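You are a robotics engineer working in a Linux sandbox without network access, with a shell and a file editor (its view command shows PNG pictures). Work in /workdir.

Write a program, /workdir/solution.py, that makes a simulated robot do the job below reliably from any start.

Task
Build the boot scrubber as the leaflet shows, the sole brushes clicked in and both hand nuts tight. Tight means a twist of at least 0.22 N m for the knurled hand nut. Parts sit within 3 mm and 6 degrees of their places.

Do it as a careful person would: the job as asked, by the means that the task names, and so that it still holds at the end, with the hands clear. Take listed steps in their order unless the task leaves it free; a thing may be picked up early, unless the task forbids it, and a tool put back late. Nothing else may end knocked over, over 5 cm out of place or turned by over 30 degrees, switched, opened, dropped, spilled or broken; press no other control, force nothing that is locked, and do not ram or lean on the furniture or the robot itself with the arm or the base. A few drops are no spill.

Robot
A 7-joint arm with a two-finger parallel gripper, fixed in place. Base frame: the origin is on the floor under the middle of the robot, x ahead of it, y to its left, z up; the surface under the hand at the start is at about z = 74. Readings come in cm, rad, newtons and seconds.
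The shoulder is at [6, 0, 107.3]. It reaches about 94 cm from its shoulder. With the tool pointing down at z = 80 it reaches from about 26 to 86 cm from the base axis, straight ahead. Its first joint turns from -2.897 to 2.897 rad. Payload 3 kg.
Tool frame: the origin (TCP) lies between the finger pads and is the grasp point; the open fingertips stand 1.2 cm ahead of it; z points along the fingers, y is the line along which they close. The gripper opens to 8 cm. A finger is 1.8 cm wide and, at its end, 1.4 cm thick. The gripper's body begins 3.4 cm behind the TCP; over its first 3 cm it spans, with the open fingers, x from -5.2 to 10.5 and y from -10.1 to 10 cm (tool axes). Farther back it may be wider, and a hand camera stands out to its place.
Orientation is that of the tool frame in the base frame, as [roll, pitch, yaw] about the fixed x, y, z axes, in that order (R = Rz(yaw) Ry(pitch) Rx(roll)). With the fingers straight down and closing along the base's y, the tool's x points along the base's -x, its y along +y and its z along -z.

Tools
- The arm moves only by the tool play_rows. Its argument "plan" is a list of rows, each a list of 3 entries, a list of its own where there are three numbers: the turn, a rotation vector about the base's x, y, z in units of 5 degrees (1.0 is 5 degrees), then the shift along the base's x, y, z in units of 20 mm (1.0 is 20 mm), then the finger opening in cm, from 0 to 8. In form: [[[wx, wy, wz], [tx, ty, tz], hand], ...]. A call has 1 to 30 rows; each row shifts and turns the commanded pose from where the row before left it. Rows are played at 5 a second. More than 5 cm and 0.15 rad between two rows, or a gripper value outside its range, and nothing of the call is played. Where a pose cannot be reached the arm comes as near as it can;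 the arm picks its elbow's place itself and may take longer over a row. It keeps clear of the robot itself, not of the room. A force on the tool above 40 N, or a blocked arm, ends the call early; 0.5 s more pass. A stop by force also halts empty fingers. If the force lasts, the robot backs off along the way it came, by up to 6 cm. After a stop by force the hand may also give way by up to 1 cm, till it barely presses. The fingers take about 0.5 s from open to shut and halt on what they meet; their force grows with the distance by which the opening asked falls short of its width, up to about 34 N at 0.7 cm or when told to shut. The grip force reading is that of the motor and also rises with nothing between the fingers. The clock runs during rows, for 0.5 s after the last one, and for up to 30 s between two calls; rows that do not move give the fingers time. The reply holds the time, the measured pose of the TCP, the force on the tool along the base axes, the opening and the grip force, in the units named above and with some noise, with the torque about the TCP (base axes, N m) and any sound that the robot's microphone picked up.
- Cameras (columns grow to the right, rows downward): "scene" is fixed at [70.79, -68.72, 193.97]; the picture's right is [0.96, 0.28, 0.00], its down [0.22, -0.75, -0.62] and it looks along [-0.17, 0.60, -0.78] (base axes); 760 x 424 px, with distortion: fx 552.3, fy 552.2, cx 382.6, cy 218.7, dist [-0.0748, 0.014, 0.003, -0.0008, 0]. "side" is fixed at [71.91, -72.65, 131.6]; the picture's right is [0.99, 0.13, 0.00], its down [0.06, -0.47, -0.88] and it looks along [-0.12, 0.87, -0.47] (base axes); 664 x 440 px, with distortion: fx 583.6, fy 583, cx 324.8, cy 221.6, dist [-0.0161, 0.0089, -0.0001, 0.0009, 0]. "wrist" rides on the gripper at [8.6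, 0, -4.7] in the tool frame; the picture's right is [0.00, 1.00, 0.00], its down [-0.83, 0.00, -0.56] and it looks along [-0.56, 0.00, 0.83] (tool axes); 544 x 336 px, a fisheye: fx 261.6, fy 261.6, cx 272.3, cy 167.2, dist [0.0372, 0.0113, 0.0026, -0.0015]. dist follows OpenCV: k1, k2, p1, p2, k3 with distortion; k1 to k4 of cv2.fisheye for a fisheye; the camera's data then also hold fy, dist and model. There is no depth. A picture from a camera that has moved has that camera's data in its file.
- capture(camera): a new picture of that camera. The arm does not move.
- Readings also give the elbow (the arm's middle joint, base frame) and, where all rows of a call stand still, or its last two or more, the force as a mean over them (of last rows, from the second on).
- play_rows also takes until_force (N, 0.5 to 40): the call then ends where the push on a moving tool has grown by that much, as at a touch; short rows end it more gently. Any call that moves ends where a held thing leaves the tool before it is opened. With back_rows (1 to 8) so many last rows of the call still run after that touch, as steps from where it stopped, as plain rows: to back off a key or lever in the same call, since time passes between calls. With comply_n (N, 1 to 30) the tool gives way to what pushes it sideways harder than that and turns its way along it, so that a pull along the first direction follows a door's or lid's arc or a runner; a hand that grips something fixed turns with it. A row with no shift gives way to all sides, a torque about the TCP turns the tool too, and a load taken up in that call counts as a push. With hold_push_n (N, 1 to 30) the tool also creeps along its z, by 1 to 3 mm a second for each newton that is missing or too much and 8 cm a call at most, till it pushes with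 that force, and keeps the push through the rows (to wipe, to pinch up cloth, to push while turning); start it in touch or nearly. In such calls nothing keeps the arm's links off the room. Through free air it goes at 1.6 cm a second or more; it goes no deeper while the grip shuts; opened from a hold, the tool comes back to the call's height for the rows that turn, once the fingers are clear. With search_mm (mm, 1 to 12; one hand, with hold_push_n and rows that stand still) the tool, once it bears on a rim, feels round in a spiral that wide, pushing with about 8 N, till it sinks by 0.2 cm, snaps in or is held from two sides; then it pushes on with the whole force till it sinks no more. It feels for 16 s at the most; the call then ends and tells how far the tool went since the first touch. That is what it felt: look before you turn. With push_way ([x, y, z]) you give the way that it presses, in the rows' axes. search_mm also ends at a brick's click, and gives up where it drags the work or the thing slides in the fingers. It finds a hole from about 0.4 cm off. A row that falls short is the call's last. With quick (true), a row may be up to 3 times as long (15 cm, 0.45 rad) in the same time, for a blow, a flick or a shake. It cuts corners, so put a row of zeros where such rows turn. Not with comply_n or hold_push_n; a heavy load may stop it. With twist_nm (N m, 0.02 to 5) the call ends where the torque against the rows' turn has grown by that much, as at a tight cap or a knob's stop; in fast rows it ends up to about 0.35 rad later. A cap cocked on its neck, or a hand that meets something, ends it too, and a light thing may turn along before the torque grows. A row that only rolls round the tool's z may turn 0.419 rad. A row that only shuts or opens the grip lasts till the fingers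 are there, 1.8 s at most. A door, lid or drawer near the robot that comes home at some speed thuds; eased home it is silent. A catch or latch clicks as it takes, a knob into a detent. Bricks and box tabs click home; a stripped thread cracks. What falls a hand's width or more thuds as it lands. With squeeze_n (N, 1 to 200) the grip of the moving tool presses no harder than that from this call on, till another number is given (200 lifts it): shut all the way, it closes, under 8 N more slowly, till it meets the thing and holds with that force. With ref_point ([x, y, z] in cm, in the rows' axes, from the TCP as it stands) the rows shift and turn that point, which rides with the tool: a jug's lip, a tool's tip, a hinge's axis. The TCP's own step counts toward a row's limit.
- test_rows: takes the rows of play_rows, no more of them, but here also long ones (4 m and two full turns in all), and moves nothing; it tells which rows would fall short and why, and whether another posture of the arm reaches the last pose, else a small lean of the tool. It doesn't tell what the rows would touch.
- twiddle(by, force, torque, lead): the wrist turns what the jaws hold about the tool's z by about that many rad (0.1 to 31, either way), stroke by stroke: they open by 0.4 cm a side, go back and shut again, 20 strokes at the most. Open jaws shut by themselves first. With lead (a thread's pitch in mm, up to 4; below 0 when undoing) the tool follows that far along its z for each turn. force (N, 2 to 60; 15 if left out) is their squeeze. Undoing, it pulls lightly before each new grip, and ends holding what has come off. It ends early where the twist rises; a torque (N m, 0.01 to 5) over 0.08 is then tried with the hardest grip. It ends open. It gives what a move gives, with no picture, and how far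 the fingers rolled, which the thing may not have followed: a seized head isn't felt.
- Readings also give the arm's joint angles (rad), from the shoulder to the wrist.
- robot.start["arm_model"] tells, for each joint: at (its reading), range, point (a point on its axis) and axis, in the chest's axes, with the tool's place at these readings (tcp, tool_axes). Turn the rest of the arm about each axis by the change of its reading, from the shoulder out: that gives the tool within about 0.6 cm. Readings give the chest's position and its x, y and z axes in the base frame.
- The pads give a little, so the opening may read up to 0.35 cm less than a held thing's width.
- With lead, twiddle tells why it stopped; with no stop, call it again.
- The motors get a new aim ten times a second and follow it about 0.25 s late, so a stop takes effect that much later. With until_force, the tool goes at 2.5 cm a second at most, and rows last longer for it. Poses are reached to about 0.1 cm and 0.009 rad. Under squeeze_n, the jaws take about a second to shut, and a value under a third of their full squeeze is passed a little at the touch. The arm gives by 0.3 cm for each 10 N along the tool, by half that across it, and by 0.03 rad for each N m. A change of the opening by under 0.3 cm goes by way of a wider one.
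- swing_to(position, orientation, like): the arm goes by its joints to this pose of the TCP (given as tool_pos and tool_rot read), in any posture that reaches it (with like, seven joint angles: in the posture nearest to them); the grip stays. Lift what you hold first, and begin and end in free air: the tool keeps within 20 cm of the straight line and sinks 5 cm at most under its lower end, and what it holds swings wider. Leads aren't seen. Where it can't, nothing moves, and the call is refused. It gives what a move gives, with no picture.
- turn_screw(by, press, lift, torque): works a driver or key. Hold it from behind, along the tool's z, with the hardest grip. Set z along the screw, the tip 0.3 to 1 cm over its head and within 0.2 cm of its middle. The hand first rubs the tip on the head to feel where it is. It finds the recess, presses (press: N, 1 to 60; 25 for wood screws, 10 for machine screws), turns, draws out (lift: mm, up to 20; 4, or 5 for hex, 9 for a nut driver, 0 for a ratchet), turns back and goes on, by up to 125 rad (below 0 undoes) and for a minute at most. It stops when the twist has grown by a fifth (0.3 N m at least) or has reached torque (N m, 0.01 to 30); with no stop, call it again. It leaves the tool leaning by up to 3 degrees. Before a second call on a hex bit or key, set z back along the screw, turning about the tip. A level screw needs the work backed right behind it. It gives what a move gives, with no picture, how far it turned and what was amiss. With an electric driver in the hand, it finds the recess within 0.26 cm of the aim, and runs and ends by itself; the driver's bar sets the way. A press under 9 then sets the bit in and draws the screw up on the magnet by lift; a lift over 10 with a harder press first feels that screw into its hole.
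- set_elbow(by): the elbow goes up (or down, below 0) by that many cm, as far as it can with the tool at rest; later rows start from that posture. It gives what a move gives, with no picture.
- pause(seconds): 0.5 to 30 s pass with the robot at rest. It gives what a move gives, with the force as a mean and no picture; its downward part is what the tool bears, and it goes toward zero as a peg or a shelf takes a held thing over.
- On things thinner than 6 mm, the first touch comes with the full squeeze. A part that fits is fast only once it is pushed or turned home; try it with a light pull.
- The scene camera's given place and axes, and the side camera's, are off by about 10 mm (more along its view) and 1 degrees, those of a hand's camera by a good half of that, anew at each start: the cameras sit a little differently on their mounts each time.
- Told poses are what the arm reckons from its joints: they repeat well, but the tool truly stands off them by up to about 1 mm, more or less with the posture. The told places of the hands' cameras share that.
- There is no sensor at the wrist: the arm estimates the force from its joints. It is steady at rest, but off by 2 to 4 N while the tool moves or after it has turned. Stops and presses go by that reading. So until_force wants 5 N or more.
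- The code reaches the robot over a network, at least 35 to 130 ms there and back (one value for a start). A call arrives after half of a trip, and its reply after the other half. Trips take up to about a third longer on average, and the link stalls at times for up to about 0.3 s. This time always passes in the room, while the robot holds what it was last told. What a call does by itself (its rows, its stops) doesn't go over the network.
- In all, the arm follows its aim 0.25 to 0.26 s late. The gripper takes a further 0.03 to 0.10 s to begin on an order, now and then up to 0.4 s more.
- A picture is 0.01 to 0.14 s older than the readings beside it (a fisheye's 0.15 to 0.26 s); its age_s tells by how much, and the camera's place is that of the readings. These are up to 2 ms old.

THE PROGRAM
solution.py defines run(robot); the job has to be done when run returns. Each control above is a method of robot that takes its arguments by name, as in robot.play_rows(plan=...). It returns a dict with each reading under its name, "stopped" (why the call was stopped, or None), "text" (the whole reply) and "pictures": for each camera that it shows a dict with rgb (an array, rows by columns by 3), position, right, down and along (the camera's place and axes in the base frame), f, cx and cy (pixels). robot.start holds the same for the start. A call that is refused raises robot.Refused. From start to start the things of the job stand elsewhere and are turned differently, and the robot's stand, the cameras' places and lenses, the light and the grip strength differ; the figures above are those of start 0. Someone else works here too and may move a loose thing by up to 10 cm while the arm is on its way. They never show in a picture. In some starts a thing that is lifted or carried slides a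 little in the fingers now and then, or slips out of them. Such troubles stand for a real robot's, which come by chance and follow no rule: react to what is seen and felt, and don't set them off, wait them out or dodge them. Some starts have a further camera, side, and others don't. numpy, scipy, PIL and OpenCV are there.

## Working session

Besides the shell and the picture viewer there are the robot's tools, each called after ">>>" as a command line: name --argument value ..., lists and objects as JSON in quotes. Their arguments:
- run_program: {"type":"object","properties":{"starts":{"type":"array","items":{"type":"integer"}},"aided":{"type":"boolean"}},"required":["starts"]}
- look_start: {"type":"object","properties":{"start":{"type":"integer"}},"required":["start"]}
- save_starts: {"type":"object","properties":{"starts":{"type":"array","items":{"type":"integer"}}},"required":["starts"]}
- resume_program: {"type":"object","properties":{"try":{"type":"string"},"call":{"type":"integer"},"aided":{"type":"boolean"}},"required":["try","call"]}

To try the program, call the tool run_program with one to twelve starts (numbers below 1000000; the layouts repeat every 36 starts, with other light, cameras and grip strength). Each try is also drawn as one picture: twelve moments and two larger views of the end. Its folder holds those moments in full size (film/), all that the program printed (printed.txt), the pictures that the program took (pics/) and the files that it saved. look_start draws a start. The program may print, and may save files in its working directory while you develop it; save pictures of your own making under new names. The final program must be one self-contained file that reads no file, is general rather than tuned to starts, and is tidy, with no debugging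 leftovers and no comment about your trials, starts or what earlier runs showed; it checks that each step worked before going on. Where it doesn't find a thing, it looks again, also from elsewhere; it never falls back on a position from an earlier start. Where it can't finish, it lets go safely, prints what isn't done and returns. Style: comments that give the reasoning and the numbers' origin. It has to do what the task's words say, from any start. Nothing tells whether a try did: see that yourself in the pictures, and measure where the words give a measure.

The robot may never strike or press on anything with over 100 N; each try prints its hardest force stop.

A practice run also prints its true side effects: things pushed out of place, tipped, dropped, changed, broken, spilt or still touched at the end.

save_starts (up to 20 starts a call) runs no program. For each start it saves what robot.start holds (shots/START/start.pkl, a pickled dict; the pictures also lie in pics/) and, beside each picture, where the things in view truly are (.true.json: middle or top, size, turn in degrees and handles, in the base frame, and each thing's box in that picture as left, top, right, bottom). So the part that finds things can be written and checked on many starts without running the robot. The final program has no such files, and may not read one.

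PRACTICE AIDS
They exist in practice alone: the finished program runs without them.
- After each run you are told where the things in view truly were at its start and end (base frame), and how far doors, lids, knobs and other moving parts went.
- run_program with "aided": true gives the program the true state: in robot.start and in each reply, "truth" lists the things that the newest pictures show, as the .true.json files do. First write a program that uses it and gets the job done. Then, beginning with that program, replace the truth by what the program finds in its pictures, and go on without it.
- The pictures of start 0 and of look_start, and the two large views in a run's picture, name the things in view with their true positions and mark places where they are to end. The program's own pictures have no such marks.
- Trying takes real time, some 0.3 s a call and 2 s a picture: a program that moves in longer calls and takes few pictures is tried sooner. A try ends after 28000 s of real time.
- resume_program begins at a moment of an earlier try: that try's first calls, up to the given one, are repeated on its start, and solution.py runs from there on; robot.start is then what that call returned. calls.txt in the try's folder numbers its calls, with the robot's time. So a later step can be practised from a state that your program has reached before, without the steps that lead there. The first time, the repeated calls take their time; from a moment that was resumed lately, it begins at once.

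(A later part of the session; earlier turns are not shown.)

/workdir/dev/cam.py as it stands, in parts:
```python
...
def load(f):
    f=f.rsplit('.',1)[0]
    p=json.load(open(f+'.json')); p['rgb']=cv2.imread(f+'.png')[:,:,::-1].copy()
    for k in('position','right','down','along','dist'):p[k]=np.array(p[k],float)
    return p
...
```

```bash
cd /workdir && sed -n 1000,1420p solution.py
```

```text
HAND_BOXES = [
    ((-2.4, -10.1, -6.0), (2.4, 10.1, -3.4)),   # the palm, which widens toward the flange
    ((-3.1, -10.3, -10.3), (3.1, 10.3, -6.0)),
    ((-5.2, -1.6, -10.3), (7.0, 1.6, -5.0)),    # the camera's stalk, and the box opposite
    ((7.0, -1.6, -10.3), (12.0, 1.6, -3.4)),    # the camera
    ((-4.5, -9.8, -14.5), (4.5, 9.8, -10.3)),   # the last link with its handle and plug
    ((-5.5, -5.5, -28.0), (5.5, 5.5, -14.5)),
]
FOREARM_BOX = ((-6, -12, -6), (39, 12, 6))


def box_distance(points, boxes):
    """The distance of the nearest point from the boxes; below zero where one is inside."""
    boxes = np.array(boxes)
    out = np.maximum(boxes[:, 0] - points[:, None], points[:, None] - boxes[:, 1])
    return (np.linalg.norm(np.maximum(out, 0), axis=2) + np.minimum(out.max(2), 0)).min(initial=99)


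class Bench:
    """The poses of the plate, the board under it, the leaflet and the parts, as last seen."""

    def __init__(self, plate):
        self.plate, self.board = plate, plate.shifted(-BOARD.height * Z)
        self.leaflet = None
        self.loose = []   # Parts
        self.fitted = []  # entries of STEPS
        self.first_views, self.first_parts = [], []  # from before anything was touched

    def ground(self, points, margin=0.0):
        """The height of the bench, board or plate under the points."""
        return (self.board.p[2] + BOARD.height * BOARD.covers(self.board, points, margin)
                + PLATE_TOP * PLATE.covers(self.plate, points, margin))

    def resting(self, shape, pose):
        skin = pose(shape.skin)
        return pose.shifted(Z * (self.ground(skin) - skin[:, 2]).max())

    def obstacles(self, without=None):
        """Points on everything that stands up from the ground."""
        own = [box_skin((x - 0.55, y - 0.55, 0), (x + 0.55, y + 0.55, POST_TOP), 1.1) for x, y in POSTS]
        own += [box_skin((x - 1.2, SLOT_Y - 1.2, 0), (x + 1.2, SLOT_Y + 1.2, SLOT_TOP), 1.2) for x in (-6, 6)]
        own += [seat(shape.skin) for shape, seat in self.fitted]
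        points = [self.plate(np.concatenate(own))]
        points += [part.pose(part.shape.skin) for part in self.loose if part is not without]
        points += [part.pose(box_skin((x - 0.8, -1.1, 0), (x + 0.8, 1.1, 1.3), 0.8))  # the bar's two forks
                   for part in self.first_parts if part.shape is BAR for x in (-5.1, 5.1)]
        if self.leaflet:
            card = self.leaflet(box_skin(LEAFLET.low - [0.5, 0.5, -0.2], LEAFLET.high + [0.5, 0.5, 0], 1.5))
            rims = card[abs(self.leaflet.inv(card)[:, 0]) > LEAFLET.high[0]]
            points += [card] + [rims - share * (rims[:, 2:] - BENCH_Z) * Z for share in span(0.1, 1, 0.1)]
        return np.concatenate(points)

    def height_of(self, tool, boxes):
        """How far the lowest corner of these boxes of the hand is above the ground."""
        corners = tool(np.concatenate([grid(*zip(*box)) for box in boxes]))
        return (corners[:, 2] - self.ground(corners, 0.3)).min()

    def off_the_ground(self, tool, opening):
        """The pose, raised if need be till the fingertips clear the ground by the arm's accuracy."""
        return tool.shifted(max(0.15 - self.height_of(tool, finger_boxes(opening)), 0) * Z)

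    def room(self, tool, opening, obstacles, held=None):
        """The narrowest gap between the arm, with what it holds, and the things around."""
        near = tool.inv(obstacles[np.linalg.norm(obstacles - tool((0, 0, -10)), axis=1) < 22])
        fingers = finger_boxes(opening)
        # Heights are known better than places, so the fingertips' gap to the ground counts fourfold.
        gaps = [box_distance(near, fingers + HAND_BOXES), 4 * self.height_of(tool, fingers[::3]),
                self.height_of(tool, HAND_BOXES),
                box_distance(posture(tool)[0].inv(obstacles), [FOREARM_BOX])]
        if held:
            gaps.append(box_distance(held.pose.inv(near), [(held.shape.low, held.shape.high)]))
        return min(gaps)

    def stock(self, shape):
        return [part for part in self.loose if part.shape is shape]

    def missing(self, shape):
        return sum(other is shape for other, _ in STEPS[len(self.fitted):]) - len(self.stock(shape))

    def taken(self, shape, pose):
        """Whether a part in this pose would be in or on something known. The brushes can bear one."""
        middle = pose(shape.middle)
        x, y, z = self.plate.inv(middle)
        if np.hypot(abs(x) - 6, y - SLOT_Y) < 2 and z < SLOT_TOP:
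            return True
        plumb, skin = middle - np.outer(range(6), Z), pose(shape.skin)
        things = [(part.shape, part.pose, plumb) for part in self.loose]
        things += [(other, self.plate @ seat, middle if other is BRUSH else plumb)
                   for other, seat in self.fitted]
        return any(other.holds(place, points).any() or other.holds(place, skin, -0.3).mean() > 0.2
                   for other, place, points in things)

    def always_there(self, views, shape, pose):
        """Whether what looks like the part was there already when all such parts were elsewhere."""
        middle = pose(shape.middle)
        all_found = sum(part.shape is shape for part in self.first_parts) == sum(s is shape for s, _ in STEPS)
        if not all_found or any(part.shape.holds(part.pose, middle, 1.5) for part in self.first_parts):
            return False
        before = contrast(nearest_views(self.first_views, middle), shape, pose, grid(*[(-0.3, 0, 0.3)] * 3))
        return before.max() > 0.6 * contrast(views, shape, pose)[0]

    def fit_standing(self, views, shape, upright):
        """Fits a part that stands level or leans over the board's edge, as (merit, pose)."""
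        shifts = grid(*[shape.probe * span(-2, 2, 0.7)] * 2, [0])
        starts = best_guesses(views, shape, [upright], shifts)
        merit, pose = best_fit(views, shape, starts, (1, 1, 0.02, 0.3, 0.3, 10))
        around = self.ground(upright.p + (shape.high[0] + 0.5) * SPOKES)
        if shape.tilts and around.max() > self.ground(upright.p, -0.5):
            hinge = unit(np.cross(around @ SPOKES, Z))
            poses = [self.resting(shape, about(upright(1.5 * shape.middle), hinge * tilt) @ upright)
                     for tilt in shape.tilts]
            starts = best_guesses(views, shape, poses, shifts, count=2)
            leaning = best_fit(views, shape, starts, (1, 1, 0.12, 1.5, 1.5, 10))
            if leaning[0] > merit + 0.03:
                return leaning
        return merit, pose

    def fit_fallen(self, views, shape, spot):
        """Fits a part that lies level in some attitude, or leans in any way, as (merit, pose)."""
        pose = spot
        for angle, step in ((24, 0.6), (12, 0.4), (6, 0.25)):
            turns = angle * grid((-1, 0, 1), (-1, 0, 1), (-1, 0, 1)) * shape.size / shape.size.max()
            poses = [pose @ about(shape.middle, vector) for vector in turns if np.count_nonzero(vector) < 3]
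            shifts = step * grid(span(-1, 1, 1), span(-1, 1, 1), span(-2, 2, 1))
            pose = best_guesses(views, shape, poses, shifts, min(step, shape.probe))[0]
        merit, pose = best_fit(views, shape, [pose, spot], (1, 1, 1, 15, 15, 15), (6, 4, 3, 2))
        skin = pose(shape.skin)
        sunk = max((self.ground(skin, -0.4) - skin[:, 2]).max() - 0.4, 0)
        # The freer fit has to be clearly better, and may not be in the ground.
        merit, pose = max((merit - 0.08 - sunk / 2, pose), fit_level(views, shape, [spot]), key=first)
        return merit * (len(views) > 1 and not self.always_there(views, shape, pose)), pose

    def search(self, views, shape, spots, fit):
        """Fits the shape at the likeliest spots that are free. Returns a Part for each."""
        found = []
        for _, spot in sorted(spots, key=first, reverse=True):
            middle = spot(shape.middle)
            near = nearest_views(views, middle)
            tried = any(shape.holds(part.pose, middle) for part in found)
            if near and not (tried or self.taken(shape, spot) or self.always_there(near, shape, spot)):
                merit, pose = fit(near, shape, spot)
                found.append(Part(merit, shape, pose, near))
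            if len(found) > self.missing(shape) + 2:
                break
        return found

    def accept(self, parts, least):
        for part in sorted(parts, key=first, reverse=True):
            if part.merit > least and self.missing(part.shape) and not self.taken(part.shape, part.pose):
                self.loose.append(part)

    def take_stock(self, views, low, high, doubt):
        """Finds the loose parts anew within a rectangle of the plate's frame.

        Each is sought where it was, then upright anywhere, then toppled, till a fit is sure.
        Failing that, the best fit is taken if its merit falls short by less than `doubt`.
        """
        xs, ys = np.arange(low[0], high[0], CELL), np.arange(low[1], high[1], CELL)
        ground = self.plate(grid(xs, ys, [0])).reshape(len(xs), len(ys), 3)
        ground[..., 2], axes = self.ground(ground), self.plate.R
        # The plainest go first, so that a hub isn't taken for a sleeve, nor bristles for a nut.
        found = {shape: [] for shape in [*RINGS, BRUSH, BAR, NUT, SLEEVE]}
        for part in list(self.loose):
            shape, place = part.shape, self.plate.inv(part.pose.p)[:2]
            near = nearest_views(views, part.pose(shape.middle))
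            if len(near) > 1 and (place > np.add(low, 3)).all() and (place < np.add(high, -3)).all():
                self.loose.remove(part)
                merit, pose = fit_level(near, shape, [part.pose])
                if not part.views and merit < shape.sure:  # just put down, it may have settled otherwise
                    merit, pose = self.fit_fallen(near, shape, part.pose)
                unmoved = pose.gap(part.pose)[0] < 0.3 and LEAST_MERIT < merit < part.merit
                found[shape].append(part if unmoved else Part(merit, shape, pose, near))
                self.accept(found[shape], shape.sure)
        for shape in filter(self.missing, found):
            spots = likely_spots(views, shape, UPRIGHT, ground, axes)
            found[shape] += self.search(views, shape, spots, self.fit_standing)
            self.accept(found[shape], shape.sure)
            if self.missing(shape):
                for attitude in [UPRIGHT] + shape.falls:
                    # It may lie on the ground, which is likeliest, lean on something, or be on the brushes.
                    spots = [(score - lift / 40, spot) for lift in (0, 1.8, BRUSH.height)
                             for score, spot in likely_spots(views, shape, attitude, ground + lift * Z, axes)]
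                    found[shape] += self.search(views, shape, spots, self.fit_fallen)
                self.accept(found[shape], shape.sure - doubt)


# ---------------------------------------------------------------------------------------------
# The job
# ---------------------------------------------------------------------------------------------

# Views as (x, y in the plate's frame, distance, yaw, pitch). Every spot of the bench is in two or
# three of them; those of the plate are turned far apart for the calibration.
OVERVIEW = (0, 9, 40, 0, 14)
SURVEY = [(0, 0, 32, 150, 22), (0, 0, 32, 80, 10), (-33, -6, 28, 50, 22), (-33, 16, 28, 20, 22),
          (4, 18, 28, 0, 15), (4, -12, 26, 0, 25), (0, 0, 32, -80, 10), (33, -6, 28, -50, 22),
          (30, 19, 29, -30, 15)]
FRINGE = [(44, 20, 30, 10, 10), (44, -12, 28, -10, 15), (18, -16, 26, -40, 25), (-18, -16, 26, 40, 25),
          (-46, -12, 28, 10, 15), (-46, 20, 30, -10, 10), (-16, 22, 30, -20, 10), (18, 22, 30, 20, 10)]
WHOLE_BENCH = (-62, -28), (54, 44)
MOST_LEAN = 80       # of the tool; only a toppled part needs so much
HOVER = 6.0          # the last look before a grip is taken from this far back along the fingers
PLAY = 1.6           # the fingers open this much wider than the part that they come down on
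RELEASE = 0.6        # and this much to let go, which still fits between two seated brushes
GAP = 0.2            # the least room beside the hand: the arm's and the camera's errors together
SLIDE = 2.8          # a part may hang this much lower than it was gripped and still be held
SHOVE = 6.0          # a part that is hemmed in is pushed this far
TOUCH = 8            # twice the error of the force reading in a move
THREAD_LEAD = 0.125  # M8
TIGHT = 0.22         # N m, as the task says
DRIFT = 0.08         # N m by which the torque reading wanders while the wrist rolls by 30 degrees


def approach(tool):
    """The poses of a pick: back along the fingers, at the grip, and lifted."""
    return [tool.shifted(-HOVER * tool.axis), tool, tool.shifted(5 * Z)]


def awkward(points):
    """A cost for places outside the ring, 42 to 62 from the shoulder, in which the arm moves most freely."""
    return np.maximum(abs(np.linalg.norm((points - SHOULDER)[:, :2], axis=1) - 52) - 10, 0) / 5


class Job:
    """The work itself. A step that fails raises Failed; `fit` then looks how things are and goes on."""

    def __init__(self, robot):
        self.robot, self.arm = robot, Arm(robot)
        self.bench = self.seat = self.held = self.picked_at = None
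        self.strokes_due = 0  # before the nut on the post can be down
        self.tried = []    # the tool poses that this step has made for, so as not to repeat a failure
        self.doubted = []  # the places where a close look did not bear out what was seen from afar

    # --- Getting about

    def route(self, goal, *onward):
        """The lowest way to the goal that leaves 2 cm to everything, or None."""
        start, obstacles = self.arm.tool, self.bench.obstacles()
        openings = self.arm.opening, self.arm.hand  # the fingers go from one to the other on the way

        def free(poses, gap):
            return all(reach_margin(pose) > -0.5
                       and self.bench.room(pose, opening, obstacles, self.held) > gap
                       for pose in path(poses, 2.5) for opening in openings)

        over_plate = Pose(self.bench.plate.p, turn(Z * heading(self.bench.plate.R[:, 1])) @ DOWN)
        for via, height in itertools.product(([], [over_plate]), (8, 12, 16, 20, 24, 29, 34)):
            high = [pose.shifted(max(BENCH_Z + height - pose.p[2], 0) * Z) for pose in [start, *via, goal]]
            if (free(high, 2.0) and free([start, high[0]], 0.1) and free([high[-1], goal], 0.1)
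                    and self.arm.can_follow([*high, goal, *onward])):
                return high + [goal]
        return None

    def go_to_any(self, goals):
        """Goes to the first of the poses that can be got to, and returns its index."""
        if self.arm.contorted():
            self.untwist()
        for index, poses in enumerate(goals[:12]):
            way = self.route(*poses)
            self.tried += poses[1:2]
            if way:
                self.arm.move(way, rest=2)
                return index
        raise Failed('there is no way for the hand to get there')

    def wear(self, tool):
        """A cost that grows each time that this step comes back to the same pose."""
        times = sum(np.linalg.norm(tool.p - other.p) < 1 and tool.gap(other)[1] < 8 for other in self.tried)
        return 2.0 * max(times - 1, 0)

    def untwist(self):
        """Sets the arm's posture right. A swing strays from the straight line, so it is done high up."""
        arm, towards = self.arm, turn(Z * heading(self.arm.tool.p - SHOULDER))
        # At this reach the upper arm stands upright and can turn about itself with the hand at rest.
        goal = Pose(SHOULDER + towards @ (55, 0, 6), towards @ DOWN)
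        arm.play(path([arm.aim] + (self.route(goal) or [Pose((*arm.aim.p[:2], goal.p[2]), arm.aim.R)])))
        arm.aim = arm.tool
        if arm.tool.p[2] > goal.p[2] - 6:
            try:
                arm.untwist(goal)
            except self.robot.Refused as why:
                print(f'The arm stays as it is: {why}')

    def rise(self, by):
        self.arm.move([self.arm.tool.shifted(max(by, 0) * Z)], step=1.5)

    # --- Looking

    def view_of(self, x, y, distance, yaw, pitch):
        plate = self.bench.plate
        goals = [looking_at(plate((x, y, 0)), distance + back, heading(plate.R[:, 1]) + yaw, pitch + more)
                 for back in (0, 8) for more in (0, -8, 8, -16, 16, -24, 24)]
        self.go_to_any([[goal] for goal in goals if reach_margin(goal) > 1])
        return self.arm.look()

    def views_of(self, places):
        views = []
        for place in places:
            self.arm.hand = 8.0  # open fingers hide the least
            try:
                views.append(self.view_of(*place))
            except Failed as why:
                print(f'A view is left out: {why}.')
        return views

    def glimpses(self):
        """Pictures in which to seek the plate: the fixed cameras', then the hand's from high up."""
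        pictures = self.robot.start['pictures']
        yield from (pictures[name] for name in ('scene', 'side') if name in pictures)
        for direction in (0, 45, -45):
            towards = turn(Z * direction)
            self.arm.move([Pose(SHOULDER + towards @ (42, 0, 5), towards @ turn(20 * Y) @ DOWN)], rest=2)
            yield from (self.robot.capture(camera=name)['pictures'][name] for name in ('wrist', 'scene'))

    def survey(self):
        """Finds the plate, the camera's mount, the leaflet and the loose parts."""
        self.rise(max(BENCH_Z + 30 - self.arm.tool.p[2], 0))  # above the leaflet's top
        for picture in self.glimpses():
            view = View(picture, Camera())
            balance(view.camera, view.rgb, 1.0)  # the room is mostly grey
            plate = spot_plate(view)
            if plate:
                break
        else:
            raise Failed('the plate is nowhere to be seen')
        self.bench = Bench(plate)
        view = self.view_of(*OVERVIEW)
        flanks = plate(grid((-30, -26, -22, 22, 26, 30), span(-8, 8, 2), [0]))
        balance(view.camera, view.at('rgb', flanks), BOARD_COLOUR)
        self.bench = Bench(spot_plate(view) or plate)
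        self.bench.leaflet = spot_leaflet([view], self.bench.plate)
        views = [view] + self.views_of(SURVEY)
        self.bench = bench = Bench(calibrate(views, view.camera, self.bench.plate))
        bench.board = refine(views, BOARD, bench.board, np.array([3, 3, 0.01, 0.02, 0.02, 3]), (12, 6, 3))[0]
        bench.leaflet = spot_leaflet(views, bench.plate)
        self.look_everywhere(views)
        bench.first_views, bench.first_parts = views, list(bench.loose)

    def look_everywhere(self, views):
        """Takes stock of the whole bench, and goes closer to whatever is in doubt."""
        self.bench.take_stock(views, *WHOLE_BENCH, doubt=0.25)
        for part in list(self.bench.loose):
            if part.merit < part.shape.sure and part in self.bench.loose:
                self.look_around(part.pose.p)

    def look_around(self, point):
        """Takes stock anew as far round a point as a part may have been moved, and a little more."""
        x, y, _ = self.bench.plate.inv(point)
        yaw = heading(point - SHOULDER) - heading(self.bench.plate.R[:, 1])
        views = self.views_of([(x, y, 28, yaw - 60, 10), (x, y, 28, yaw, 24), (x, y, 28, yaw + 60, 10)])
        if views:
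            self.bench.take_stock(views, (x - 17, y - 17), (x + 17, y + 17), doubt=0.15)

    def track_plate(self, view):
        """The plate is loose, so it is measured again in each picture by which a part is put on it."""
        plate, share = refine([view], PLATE, self.bench.plate, (0.3, 0.3, 0.02, 0.01, 0.01, 1), (8, 4, 2))
        elsewhere = contrast([view], PLATE, plate, grid(span(-10, 10, 1), span(-10, 10, 1), [0])).max()
        if share > 0.25 and elsewhere < contrast([view], PLATE, plate)[0] + 0.15:
            self.bench.plate = plate
            return
        view = self.view_of(*OVERVIEW)
        plate = spot_plate(view) or plate
        plate.p[2] = self.bench.plate.p[2]
        self.bench.plate = refine([view], PLATE, plate, (2, 2, 0.02, 0.01, 0.01, 5), (14, 7, 3, 2))[0]
        raise Failed('the plate was not where it had been')

    # --- Picking up and putting down

    def grips_on(self, part):
        """The grips that have room and are in reach, as (cost, tool, grip), the best first."""
        bench, shape, options, serves = self.bench, part.shape, [], {}
        obstacles, skin = bench.obstacles(without=part), part.pose(shape.skin)
        top = max(skin[:, 2].max(), bench.ground(part.pose(shape.middle)) + shape.size.min())
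        grips = sorted(shape.grips, key=lambda grip: grip.cost)
        for grip, pose in itertools.product(grips, shape.alike(part.pose)):
            if options and grip.cost > min(options, key=first)[0] + 1.5 / len(options):
                break
            tool, opening = pose @ grip.pose, grip.width + PLAY
            lean = angle_between(tool.axis, -Z)
            if lean > MOST_LEAN or abs(tool.R[2, 1]) > 0.55:  # rolled so far, the palm is on the ground
                continue
            if not grip.final:
                tool = bench.off_the_ground(tool, opening)
                tips = tool(grid((-0.9, 0.9), (-grip.width / 2, grip.width / 2), [1.2]))[:, 2].reshape(2, 2)
                if tips.min(0).max() > top - 0.25:  # a finger would pass over it
                    continue
            if bench.room(tool, opening, obstacles) < GAP or box_distance(tool.inv(skin), HAND_BOXES) < 0:
                continue
            way = [tool.shifted(-back * tool.axis) for back in (0, 3, HOVER)]
            way += [tool.shifted(up * Z) for up in (3, 8, 14)]
            reach = min(map(reach_margin, way))
            room = reach > 0.1 and min(bench.room(step, opening, obstacles) for step in way)
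            if room > GAP:
                if grip.final and grip.pose not in serves:
                    serves[grip.pose] = any(self.seatings(Held(shape, grip.pose.inv, grip.width), obstacles))
                cost = grip.cost + 3 * (not serves.get(grip.pose, True)) + 3 * ramp(room, 1.2, GAP)
                cost += ramp(reach, 1.5, 0) + lean / 100 + abs(wrist_roll(tool) - self.arm.rolled) / 400
                options.append((cost + self.wear(tool), tool, grip._replace(pose=pose.inv @ tool)))
        return sorted(options, key=first)

    def look_closely(self, part):
        """Measures the part again from just above, or finds that it has been moved."""
        view, shape, middle = self.arm.look(), part.shape, part.pose(part.shape.middle)
        merit, pose = fit_level([view], shape, [part.pose])
        if merit < LEAST_MERIT or pose.gap(part.pose)[0] > (0.5 if merit < shape.sure else 0.9):
            if any(np.linalg.norm(middle - place) < 0.5 for place in self.doubted):
                return part  # it has since been seen there again, from three sides
            self.doubted.append(middle)
            self.bench.loose.remove(part)
            raise Failed('it is not where it was seen')
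        views, starts = [view] + part.views, [pose]
        if shape is NUT:  # from afar its two sides look much the same
            starts.append(pose @ about(shape.middle, 180 * X))
        # A part that lies level has its tilt from the ground; that of a leaning one is less sure.
        tilt = 0.3 + min(angle_between(axis, Z) for axis in [*pose.R.T, *-pose.R.T]) / 5
        shift = 0.1 + 0.4 * ramp(-view.pose.axis[2], 0.7, 0.4)  # a flat view tells the distance badly
        leeway = shift, shift, tilt / 20, tilt, tilt, 2
        merit, pose = best_fit(views, shape, starts, leeway, (4, 2), Pose(pose.p))
        self.bench.loose.remove(part)
        self.bench.loose.append(Part(merit, shape, pose, views))
        return self.bench.loose[-1]
```

```bash
cd /workdir && sed -n 1420,1837p solution.py
```

```text
    def choose(self, shape):
        """Goes above the part that is best taken next, looking for it first if need be."""
        bench = self.bench
        for places in (None, SURVEY, FRINGE):
            if places:
                self.look_everywhere(self.views_of(places))
            elif bench.missing(shape):
                continue
            # One that has fallen on the plate may be in the way, so it goes first.
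            options = [(cost - 30 * PLATE.covers(bench.plate, part.pose.p, -2), tool, grip, part)
                       for part in bench.stock(shape) for cost, tool, grip in self.grips_on(part)]
            if options:
                options.sort(key=first)
                self.arm.hand = float(min(options[0][2].width + PLAY, 8))
                return options[self.go_to_any([approach(option[1]) for option in options])][3]
            for part in bench.stock(shape):
                self.shove(part)
        raise GiveUp(f'the fingers cannot get at a {shape.name}' if bench.stock(shape)
                     else f'a {shape.name} is nowhere to be seen')

    def shoves_on(self, part):
        """The ways to push a part with the shut fingers, as (cost, tool, direction)."""
        bench, obstacles = self.bench, self.bench.obstacles(without=part)
        skin, middle = part.pose(part.shape.skin), part.pose(part.shape.middle)
        for way, quarter, pitch in itertools.product(SPOKES, range(4), (0, 25)):
            tool = Pose(middle, turn(Z * (heading(way) + 90 * quarter)) @ turn(Y * pitch) @ DOWN)
            while box_distance(tool.inv(skin), finger_boxes(0)) < 0.5:
                tool = tool.shifted(-0.25 * way)
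            tool, moved = bench.off_the_ground(tool, 0), skin + SHOVE * way
            steps = [tool.shifted(by) for by in (0 * Z, 5 * Z, 2 * way, 4 * way, SHOVE * way)]
            level = (bench.ground(moved) - moved[:, 2]).max() < 0.3  # it can't be pushed up a step
            if level and all(reach_margin(at) > 0.5 and bench.room(at, 0, obstacles) > GAP for at in steps):
                gaps = [np.linalg.norm(obstacles[:, None] - skin[::3] - by * way, axis=2).min()
                        for by in (1, 3, SHOVE)]
                cost = ramp(np.array(gaps), 4, 0).sum() + PLATE.covers(bench.plate, moved, 3).mean()
                yield cost + awkward(moved).mean() + pitch / 50 + self.wear(tool), tool, way

    def shove(self, part):
        """Pushes a part that the fingers can't get round to where it has more room, if there is a way."""
        arm, options = self.arm, sorted(self.shoves_on(part), key=first)
        if options:
            arm.hand = 0.1
            goals = [[tool.shifted(5 * Z), tool, tool.shifted(SHOVE * way)] for _, tool, way in options]
            way = options[self.go_to_any(goals)][2]
            if not arm.feel(-5 * Z, TOUCH):
                arm.feel(SHOVE * way, TOUCH)
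            raise Failed('it had to be pushed clear')

    def fetch(self, shape):
        """Picks up a part of this shape."""
        arm, part = self.arm, self.choose(shape)
        self.picked_at = part.pose.p
        if angle_between(arm.tool.axis, -Z) < 55:  # the models tell how things look from above
            part = self.look_closely(part)
        options = sorted(self.grips_on(part), key=lambda option: option[0] + option[1].gap(arm.tool)[1] / 10)
        if not options:
            raise Failed('the fingers cannot get at it')
        index = 0
        if options[0][1].gap(arm.tool)[1] > 12:
            index = self.go_to_any([approach(tool) for _, tool, _ in options])
        _, tool, grip = options[index]
        arm.hand = float(grip.width + PLAY)
        arm.move([tool.shifted(-4 * tool.axis)], step=1.5, rest=0)
        stopped = arm.feel(4 * tool.axis, TOUCH)
        if arm.tool.gap(tool)[0] > 0.4:
            raise Failed(f'the fingers did not get down beside it ({stopped})')
        arm.fingers(0)
        # Bristles are narrower than their block; a part that is taken askew is wider at first.
        if not -min(0.8, grip.width / 2) < arm.opening - grip.width < (0.45 if grip.final else 1.3):
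            raise Failed(f'the fingers closed to {arm.opening:.1f} cm')
        self.bench.loose.remove(part)
        in_hand = Pose(grip.pose.p, grip.squared).inv.shifted(arm.tool.inv(tool.p) * [1, 0, 1])
        self.held = Held(shape, in_hand, grip.width)
        self.lift()
        if not grip.final:
            raise Regrip('it could not be gripped as its place needs')
        if shape is BAR and (abs(part.pose.axis[2]) < 0.999 or PLATE.covers(self.bench.plate, part.pose.p)):
            raise Regrip('it did not stand level, and cannot be measured in the fingers')

    def lift(self):
        """Lifts the part, drawing it in from the bench's edge if there is room, lest it fall to the floor."""
        tool, bench, obstacles = self.arm.tool, self.bench, self.bench.obstacles()
        inward = np.clip(-9 - bench.board.inv(tool.p)[1], 0, 7) * bench.board.R[:, 1]
        for shift in (inward, inward / 2, 0):
            way = [tool.shifted(1.5 * Z), tool.shifted(shift + 2.5 * Z), tool.shifted(shift + 5 * Z)]
            if all(bench.room(step, self.arm.opening, obstacles, self.held) > 0.4 and reach_margin(step) > 0.5
                   for step in way[:1] + path(way, 1.5)):
                break
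        self.arm.move(way, step=1.5)

    def free_spots(self, radius):
        """Spots of the board with room around them, where the arm reaches well, the best first."""
        bench = self.bench
        spots = bench.board(grid(span(-33, 33, 2), span(-9, 9, 2), [BOARD.height]))
        spots = spots[~PLATE.covers(bench.plate, spots, radius + 2)]
        gaps = np.linalg.norm(spots[:, None, :2] - bench.obstacles()[::3, :2], axis=2).min(1) - radius
        costs = (4 * ramp(gaps, 4, 0) + ramp(gaps, 10, 4) + awkward(spots)
                 + np.linalg.norm(spots - self.arm.tool.p, axis=1) / 50)
        chosen = []
        for spot in spots[np.argsort(costs)]:
            if len(chosen) < 6 and all(np.linalg.norm(spot - other) > 3 for other in chosen):
                chosen.append(spot)
        return chosen

    def with_next_grip(self, shape, options):
        """Ranks ways to put a part down anew, adding what it would cost to take it up from there."""
        ranked = []
        for cost, tool, pose in options[:40]:
            grips = self.grips_on(Part(0.0, shape, pose, []))
            ranked.append((cost + (grips[0][0] if grips else 30), tool, pose))
            # The longer the search, the poorer the grip that will do.
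            if grips and grips[0][2].final and 3 < len(ranked) and grips[0][0] < 3 + len(ranked) / 3:
                break
        return sorted(ranked, key=first) + options[len(ranked):]

    def put_down(self):
        """Stands the part on a free spot, as near to upright as the hand can turn it."""
        arm, bench, (shape, in_hand, width) = self.arm, self.bench, self.held
        obstacles, spots, options = bench.obstacles(), self.free_spots(shape.high[0]), []
        for rank, rest in enumerate(shape.rests):
            if len(options) > 12 or angle_between(rest @ in_hand.inv.axis, -Z) > MOST_LEAN:
                continue
            for (order, spot), spin in itertools.product(enumerate(spots), range(0, 360, 20)):
                pose = bench.resting(shape, Pose(spot, turn(Z * spin) @ rest) @ Pose(-shape.middle))
                tool = pose @ in_hand.inv
                way = [tool.shifted(by) for by in (0 * Z, 4 * Z, 9 * Z, -3 * tool.axis)]
                if all(bench.room(step, width + PLAY, obstacles, self.held) > GAP and reach_margin(step) > 1
                       for step in way):
                    cost = rank + order / 5 + tool.gap(arm.tool)[1] / 200
                    options.append((cost + self.wear(tool), tool, pose))
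        options = self.with_next_grip(shape, sorted(options, key=first))
        _, tool, pose = options[self.go_to_any([[tool.shifted(3 * Z), tool] for _, tool, _ in options])]
        arm.feel(-3.5 * Z, 5, step=0.3)
        self.let_go(0.3)  # between the pads it settles without falling over
        arm.fingers(arm.hand + PLAY - 0.3)
        bench.loose.append(Part(0.0, shape, pose, []))
        self.picked_at = pose.p
        arm.move([arm.tool.shifted(0.3 * Z - 4 * tool.axis)], step=1.0)
        self.look_around(pose(shape.middle))

    def let_go(self, wider):
        self.arm.fingers(max(self.arm.opening, self.held.width) + wider)
        self.held = None

    # --- Putting parts in their places

    def stop_height(self, tool, held, obstacles):
        """How far above the pose the hand has to stop, as when the post's top nears the palm."""
        for rise in np.arange(10, -0.1, -0.25):
            if self.bench.room(tool.shifted(rise * Z), held.width + RELEASE, obstacles) < 0.15:
                return rise + 0.25
        return 0.0

    def seatings(self, held, obstacles):
        """The ways to bring a part, held like this, to its seat, as (cost, tool, seat as turned, stop)."""
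        tip = POST_TOP - self.seat.p[2]
        # A part that is 1.5 cm down its post may be let go there; the others have to go all the way.
        highest = max(tip - 1.5 if isinstance(held.shape, Round) else 0, 0.6)
        for turned in held.shape.alike(self.seat):
            tool = self.bench.plate @ turned @ held.pose.inv
            if min(reach_margin(tool), reach_margin(tool.shifted((tip + 4.5) * Z))) > 1:
                stop = self.stop_height(tool, held, obstacles)
                if stop < highest:
                    cost = abs(wrist_roll(tool) - self.arm.rolled) / 200 + stop
                    yield cost + self.wear(tool), tool, turned, stop

    def carry_over(self):
        """Brings the part over its seat and measures both there.

        Returns the tool pose that seats it, and how far above that the hand has to stop.
        """
        arm, bench = self.arm, self.bench
        options = sorted(self.seatings(self.held, bench.obstacles()), key=first)
        if not options:
            raise Regrip('the hand would have no room at its place')
        above = (POST_TOP + 4.5 - self.seat.p[2]) * Z
        index = self.go_to_any([[tool.shifted(above), tool] for _, tool, *_ in options])
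        turned, stop = options[index][2:]
        view = arm.look()
        self.track_plate(view)
        return bench.plate @ turned @ self.measure_held(view).inv, stop

    def measure_held(self, view):
        """The part's pose in the hand. One picture tells little of its height; touch will show that."""
        shape, in_hand, _ = self.held
        if shape is BAR:  # the pads place it better than its mirror faces can be seen
            return in_hand
        expected = view.tool @ in_hand
        merit, pose = fit_held(view, shape, expected)
        if merit < 0.35:
            better, turned = fit_slid(view, shape, expected)
            if better > merit + 0.15:
                self.held = self.held._replace(pose=view.tool.inv @ turned)
                raise Regrip('it has turned in the fingers')
        return view.tool.inv @ expected.shifted((pose.p - expected.p) * [1, 1, 0] * (merit > 0.25))

    def lower(self, tool, rim, inside, end, force=7):
        """Lowers the part into or onto its seat, down to `end`.

        The heights count from the seating pose. Off its mark, the part would stop at `rim`; it has
        entered once it is below `inside`.
        """
        arm, start = self.arm, tool.shifted((rim + SLIDE) * Z)
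        arm.move([Pose((*tool.p[:2], max(arm.tool.p[2] - 2, start.p[2])), tool.R), start], 2.0)
        arm.settle(start)
        arm.feel((end - rim - SLIDE) * Z, force, step=0.4)

        def entered():
            return arm.tool.p[2] - tool.p[2] < inside or self.clicked()

        if not entered():
            arm.search(0.5)
        if not entered():
            raise Regrip('it did not find its way in')

    def place(self, shape, seat):
        """Lets the held part go in its pocket or slots, or on its post, down which it slides by itself."""
        tool, stop = self.carry_over()
        tip = POST_TOP - seat.p[2]
        if shape is BRUSH:  # the pocket's rim is 0.9 high
            self.lower(tool, 0.9, max(stop, 0.25) + 0.3, max(stop, 0.25))
        elif shape is BAR:  # with one end on a slot's wall it stops 0.8 high
            self.lower(tool, SLOT_TOP - PLATE_TOP, 0.5, -0.4, 9)
        elif shape is NUT:
            self.lower(tool, tip, tip - 0.4, tip - 0.8, 9)
            self.strokes_due = 8  # 0.7 cm of thread are left: five and a half turns
        else:
            self.lower(tool, tip, tip - 0.9, stop + 0.25)
        self.let_go(RELEASE if shape is BRUSH else PLAY)

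    def clicked(self):
        """Whether one more brush has been heard to snap in than is on the list of those fitted."""
        return self.arm.clicks > len(self.bench.fitted)

    def click_in(self, seat):
        """Presses the brush home with the shut fingertips.

        Pressing it in while it is held would do, but opening the loaded fingers can spring it out.
        """
        arm = self.arm
        upright = turn(swing(arm.tool.axis, -Z)) @ arm.tool.R
        top = Pose((self.bench.plate @ seat)((0, 0, BRUSH.height + 1.2)), upright)
        self.rise(4)
        arm.hand = 1.0
        for along in (0, 2.5, -2.5):
            spot = top.shifted(along * self.bench.plate.R[:, 0])
            arm.move([spot.shifted(1.2 * Z)], rest=2)
            arm.feel(-1.8 * Z, 14, step=0.25)
            arm.move([spot.shifted(1.2 * Z)], step=0.6, rest=0)
            if self.clicked():
                return
        raise Failed('it did not click in')

    # --- The hand nuts

    def screw_down(self, seat):
        """Runs the nut down its thread and tightens it, till it has twice withstood the twist."""
        # At this height the pads cover the knurled head all the way down.
        centre, proofs = (self.bench.plate @ seat)((0, 0, 2.2)), 0
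        for _ in range(16):
            while self.strokes_due:
                centre = self.stroke(centre)
                self.strokes_due -= 1
            twist = self.tighten(centre)
            proofs += twist > TIGHT + DRIFT
            if proofs == 2:
                return
            self.strokes_due = int(twist < TIGHT and not proofs)
        raise GiveUp('a hand nut does not get tight')

    def wind_back(self, centre, angle):
        """Rolls the open hand back round the nut, so that a turn by the angle lies amid the wrist's range."""
        if self.arm.roll(centre, np.mean(ROLL_RANGE) - angle / 2 - self.arm.rolled):
            raise Failed('the open fingers met something as they turned')

    def grip_nut(self, centre):
        """Grips the nut lightly. Returns the place to which it has drawn the hand."""
        self.arm.fingers(0, squeeze=14)
        if abs(self.arm.opening - NUT.width) > 0.45:
            raise Failed('it is not on its post')
        return np.array([*self.arm.tool.p[:2], centre[2]])

    def stroke(self, centre):
        """Three quarters of a turn with a grip so light that it slips once the nut is down.

        The nut centres the hand along the fingers' closing line, which at the end lies across
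        that of the start. Following it keeps side loads off the loose plate. Returns the centre.
        """
        arm = self.arm
        self.wind_back(centre, 270)
        arm.roll(self.grip_nut(centre), 270, THREAD_LEAD)
        centre = np.array([*arm.tool.p[:2], centre[2]])
        arm.fingers(NUT.width + PLAY)
        return centre

    def tighten(self, centre):
        """Turns the nut on in small steps with the full grip. Returns the twist that it withstood.

        It goes well beyond the twist asked for, as single readings under load are off by 0.15 N m. Weak
        pads stick and slip by turns, so the second highest of the last readings counts.
        """
        arm, torques = self.arm, []
        self.wind_back(centre, 70)
        arm.roll(centre, 6)  # this brings the joint's friction into the reading, as it is in the next ones
        unloaded = arm.torque[2]
        place = self.grip_nut(centre)
        arm.roll(place, 0)
        arm.fingers(0)
        while len(torques) < 4 or len(torques) < 16 and np.mean(torques[-3:]) - unloaded < 2.5 * TIGHT:
            arm.roll(place, 4)
            torques.append(arm.torque[2])
        arm.fingers(NUT.width + PLAY)
        twist = sorted(torques[-8:])[-2] - arm.torque[2]
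        return twist

    # --- A whole step

    def sits(self, shape, seat):
        """Draws the hand back and looks whether the part is in its place, if need be from more sides.

        A part on a post can only be there or not. The bar could stick halfway, so its height is
        always measured, which takes several views.
        """
        pose = self.bench.plate @ seat
        self.rise(max(3, self.bench.plate.p[2] + POST_TOP + 4 - self.arm.tool.p[2]))
        rounds = [[], [(0, 10)], [(-50, 5), (0, 42), (50, 5)]]  # yaw and pitch; none: from where the hand is
        leeway, within = (0.1, 0.1, 0.5, 0, 0, 0), 0.9
        if shape is BAR:
            rounds, leeway, within = rounds[2:], (0.2, 0.2, 0.5, 0, 3, 1), 0.5
        for angles in rounds:
            views = self.views_of([(*seat.p[:2], 28, *pair) for pair in angles]) or [self.arm.look()]
            merit, seen = best_fit(views, shape, [pose], leeway, (6, 4, 2))
            if merit > shape.seated and seen.gap(pose)[0] < within and seen.gap(pose)[1] < 3.5:
                return True
        return False

    def fit(self, shape, seat):
        """Carries out one step of the leaflet, starting over from wherever a trouble leaves things."""
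        self.seat, self.tried, self.doubted, trouble = seat, [], [], None
        for _ in range(24):  # to right a toppled part takes three rounds, and it may fall again
            try:
                if not (trouble and self.recover(trouble, shape, seat)):
                    if not self.held:
                        self.fetch(shape)
                    self.place(shape, seat)
                if shape is NUT:
                    self.screw_down(seat)
                if shape is BRUSH:
                    self.click_in(seat)
                elif not self.sits(shape, seat):
                    raise Failed('it is not to be seen in its place')
                self.bench.fitted.append((shape, seat))
                return
            except Failed as why:
                print(f'Trouble with a {shape.name}: {why}.')
                trouble = why
        raise GiveUp(f'a {shape.name} could not be fitted')

    # --- After a trouble

    def free_hand(self, trouble=None):
        """Lifts the hand above the posts, with the part if it still has it."""
        arm = self.arm
        if isinstance(trouble, Dropped) or self.held and arm.opening < self.held.width / 3:
            self.held = None
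        if not self.held and arm.hand < arm.opening:
            arm.fingers(arm.opening + RELEASE)
        self.rise(self.bench.plate.p[2] + POST_TOP + 5 - arm.tool.p[2])

    def recover(self, trouble, shape, seat):
        """Finds out how things are after a trouble. Returns whether the part is in its place."""
        bench, place = self.bench, self.arm.tool.p
        self.free_hand(trouble)
        if self.held:
            if isinstance(trouble, Regrip):
                self.put_down()
            return False
        if bench.missing(shape) and PLATE.covers(bench.plate, place, 12):
            if self.clicked() if shape is BRUSH else self.sits(shape, seat):
                return True
        if isinstance(trouble, Dropped):  # the hand goes on for a bit before it notices
            back = (self.picked_at - place) * [1, 1, 0]
            place = place + unit(back) * min(np.linalg.norm(back), 8)
        self.look_around(place)
        return False

    def withdraw(self):
        """Puts down what is held, failing a free spot right where it is, and takes the hand clear."""
        try:
            if self.bench:
                self.free_hand()
            if self.held:
                self.put_down()
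        except Failed:
            if self.held:
                self.arm.feel((BENCH_Z - self.arm.tool.p[2]) * Z, TOUCH)
                self.let_go(PLAY)
        self.rise(BENCH_Z + 26 - self.arm.tool.p[2])


def run(robot):
    job, left = Job(robot), list(STEPS)
    try:
        job.survey()
        while left:
            job.fit(*left[0])
            del left[0]
        if job.arm.clicks < len(POCKET_YS):
            print('Not done: a sole brush was heard to pop out of its pocket again.')
        else:
            print('The boot scrubber is built.')
    except (Failed, GiveUp, robot.Refused) as why:
        print(f'Stopped: {why}. Not fitted: {", ".join(shape.name for shape, _ in left)}.')
    try:
        job.withdraw()
    except (Failed, robot.Refused) as why:
        print(f'The hand could not be taken away: {why}.')
```

```bash
cd /workdir && ls shots | head -50 | tr '\n' ' '; ls shots/0 shots/0/pics; python3 -c "
import json,glob
f=sorted(glob.glob('shots/0/pics/*scene*.true.json'))[0]
d=json.load(open(f))
print(type(d))
s=json.dumps(d)
print(s[:1500])
print([t.get('name') for t in (d if isinstance(d,list) else d.get('things',[]))])
"; ls runs/027_start106/film; cat dev/tail_tumble.py
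```

```text
0 1 10 11 12 13 14 15 16 17 18 19 2 20 21 22 23 24 25 26 27 28 29 3 30 31 32 33 34 35 36 37 38 39 4 5 6 7 8 9 shots/0:
pics
start.pkl

shots/0/pics:
000_scene.json
000_scene.png
000_scene.true.json
000_side.json
000_side.png
000_side.true.json
000_wrist.json
000_wrist.png
000_wrist.true.json
<class 'dict'>
{"time_s": 0.0, "things": [{"name": "spacer sleeve", "centre": [63.6, -3.6, 75.6], "size": [2.6, 2.5, 2.0], "yaw": 172.0, "tilt": 0, "foot_top_z": [74.6, 76.6], "box": [420, 304, 431, 317]}, {"name": "bristle ring", "centre": [30.4, 41.0, 75.8], "size": [5.8, 5.8, 2.4], "yaw": -45.0, "tilt": 0, "foot_top_z": [74.6, 77.0], "box": [342, 147, 361, 166]}, {"name": "bristle ring", "centre": [49.5, 42.4, 75.8], "size": [5.8, 5.8, 2.4], "yaw": 50.0, "tilt": 0, "foot_top_z": [74.6, 77.0], "box": [405, 157, 424, 176]}, {"name": "bristle ring", "centre": [19.9, 34.3, 75.8], "size": [5.8, 5.8, 2.4], "yaw": -79.0, "tilt": 0, "foot_top_z": [74.6, 77.0], "box": [301, 156, 321, 175]}, {"name": "spacer sleeve", "centre": [90.4, 3.3, 75.4], "size": [2.6, 2.5, 2.0], "yaw": 84.0, "tilt": 21, "foot_top_z": [73.8, 76.9], "box": [532, 307, 546, 321]}, {"name": "bristle ring", "centre": [40.9, 37.2, 75.8], "size": [5.8, 5.8, 2.4], "yaw": -68.0, "tilt": 0, "foot_top_z": [74.6, 77.0], "box": [372, 163, 391, 183]}, {"name": "bristle ring", "centre": [56.6, 55.6, 75.2], "size": [5.8, 5.8, 2.4], "yaw": 152.0, "tilt": 0, "foot_top_z": [74.0, 76.4], "box": [437, 134, 456, 152]}, {"name": "bristle ring", "centre": [37.5, 47.2, 75.8], "size": [5.8, 5.8, 2.4], "yaw": -161.0, "tilt": 0, "foot_top_z": [74.6, 77.0], "box": [370, 139, 390, 156]}, {"name": "mud bar", "centre": [64.3, -10.6, 76.8], "size": [13.0, 0.6, 4.5], "yaw": -45.0, "tilt": 0, "foot_top_z": [74.6, 79.1], "box": [407, 309,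 440, 361]}, {"name":
['spacer sleeve', 'bristle ring', 'bristle ring', 'bristle ring', 'spacer sleeve', 'bristle ring', 'bristle ring', 'bristle ring', 'mud bar', 'sole brush', 'sole brush', 'sole brush', 'sole brush', 'knurled hand nut', 'knurled hand nut', 'polishing cloth']
00_0s.png
01_23s.png
02_63s.png
03_88s.png
04_115s.png
05_152s.png
06_221s.png
07_283s.png
08_355s.png
09_446s.png
10_615s.png
11_699s.png


# ---- dev: tumble the first part of each kind, to practise the recovery
_fetch, _done = Job.fetch, set()
TUMBLE = [BRUSH, SLEEVE, NUT, BAR, RINGS[1]]
def _tumbling(job, shape):
    _fetch(job, shape)
    if shape in _done or shape not in TUMBLE: return
    _done.add(shape); arm, bench = job.arm, job.bench
    rng = np.random.default_rng(int(abs(bench.plate.p[1]) * 3) + len(_done))
    obstacles = bench.obstacles(); goals = []
    want = turn(X * 55) if shape is BRUSH else turn(X * 25) if shape is BAR else turn(Y * (95 if shape is NUT else 80))
    for spot in job.free_spots(7)[:3]:
        for spin in rng.permutation(range(0, 360, 30)):
            tool = Pose(spot, turn(Z * spin) @ want @ job.held.pose.inv.R)
            for h in np.arange(2, 12, .5):
                if bench.room(tool.shifted(h * Z), 8, obstacles) > .4 and (tool.shifted(h * Z) @ job.held.pose)(shape.skin)[:, 2].min() > spot[2] + .2:
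                    if reach_margin(tool.shifted(h * Z)) > 2: goals.append([tool.shifted(h * Z)])
                    break
    try: job.go_to_any(goals)
    except Dropped: raise
    except Failed: print('no tumble', shape.name); return
    arm.fingers(8); job.held = None; job.picked_at = arm.tool.p
    raise Dropped('TUMBLED')
Job.fetch = _tumbling
```

```bash
cd /workdir && ls runs/027_start106/pics | head -24; ls runs | tr '\n' ' '; ls dev; python3 - <<'E'
import glob,cv2,numpy as np
ims=[]
for d in sorted(glob.glob('runs/027_*')):
    f=sorted(glob.glob(d+'/pics/*wrist.png'))
    im=cv2.imread(f[1] if f[0].split('/')[-1].startswith('000') else f[0])
    cv2.putText(im,d.split('start')[1],(40,320),0,0.7,(0,255,255),2)
    ims.append(im)
cv2.imwrite('/tmp/leaf12.png',np.vstack([np.hstack(ims[i:i+3]) for i in range(0,12,3)]))
E
```

```text
000_scene.json
000_scene.png
000_side.json
000_side.png
000_wrist.json
000_wrist.png
005_wrist.json
005_wrist.png
010_wrist.json
010_wrist.png
013_wrist.json
013_wrist.png
017_wrist.json
017_wrist.png
020_wrist.json
020_wrist.png
024_wrist.json
024_wrist.png
027_wrist.json
027_wrist.png
031_wrist.json
031_wrist.png
034_wrist.json
034_wrist.png
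002_start1 004_start15 005_start15 006_start15 007_start15 008_start15 009_start15 010_start15 011_start12 011_start23 011_start27 011_start9 012_start27 013_start12 013_start15 013_start23 013_start27 013_start3 013_start9 014_start36 014_start45 014_start46 014_start47 014_start48 014_start59 014_start60 014_start61 014_start63 014_start69 015_start1 015_start12 015_start15 015_start23 015_start27 015_start3 015_start36 015_start9 016_start1 016_start12 016_start15 016_start3 016_start45 016_start47 016_start61 016_start9 017_start47 018_start1 018_start10 018_start11 018_start12 018_start15 018_start25 018_start33 018_start47 018_start59 018_start61 019_start11 019_start15 019_start25 020_start1 020_start10 020_start11 020_start12 020_start33 020_start47 020_start59 020_start61 021_start59 022_start74 022_start76 022_start77 022_start78 022_start79 022_start80 022_start85 022_start86 022_start88 022_start89 022_start90 022_start91 023_start77 024_start76 025_start89 026_start89 027_start100 027_start101 027_start102 027_start103 027_start104 027_start106 027_start107 027_start119 027_start92 027_start93 027_start94 027_start98 base0.py
build.sh
cal0.py
cal1.py
cal2.py
calls.py
cam.py
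e1.py
e2.py
e3.py
e4.py
e40.py
e41.py
e42.py
e43.py
e44.py
e45.py
e46.py
e47.py
e5.py
e6.py
e7.py
e8.py
e9.py
ed.py
fake.py
final.sh
final_v1.py
leaf.py
leaf2.py
lib.py
main.py
meas.py
mont.py
notes.py
ov.py
ov2.py
pr.sh
slips.py
t1.py
t2.py
t3.py
t4.py
t5.py
t6.py
t7.py
t8.py
t9.py
tail_end.py
tail_log.py
tail_mess.py
tail_mess1.py
tail_survey.py
tail_tumble.py
tail_tw.py
tail_untw.py
tail_untwist.py
tail_x.py
u1.py
u10.py
u2.py
u3.py
u4.py
u5.py
u5b.py
u6.py
u7.py
u8.py
u9.py
v1.py
v2.py
v3.py
v4.py
v5.py
v6.py
v7.py
v8.py
v9.py
w1.py
w2.py
w3.py
w4.py
x1.py
x15.npy
x2.py
x3.py
x4.py
x5.py
x6.py
x7.py
x8.py
x9.py
```

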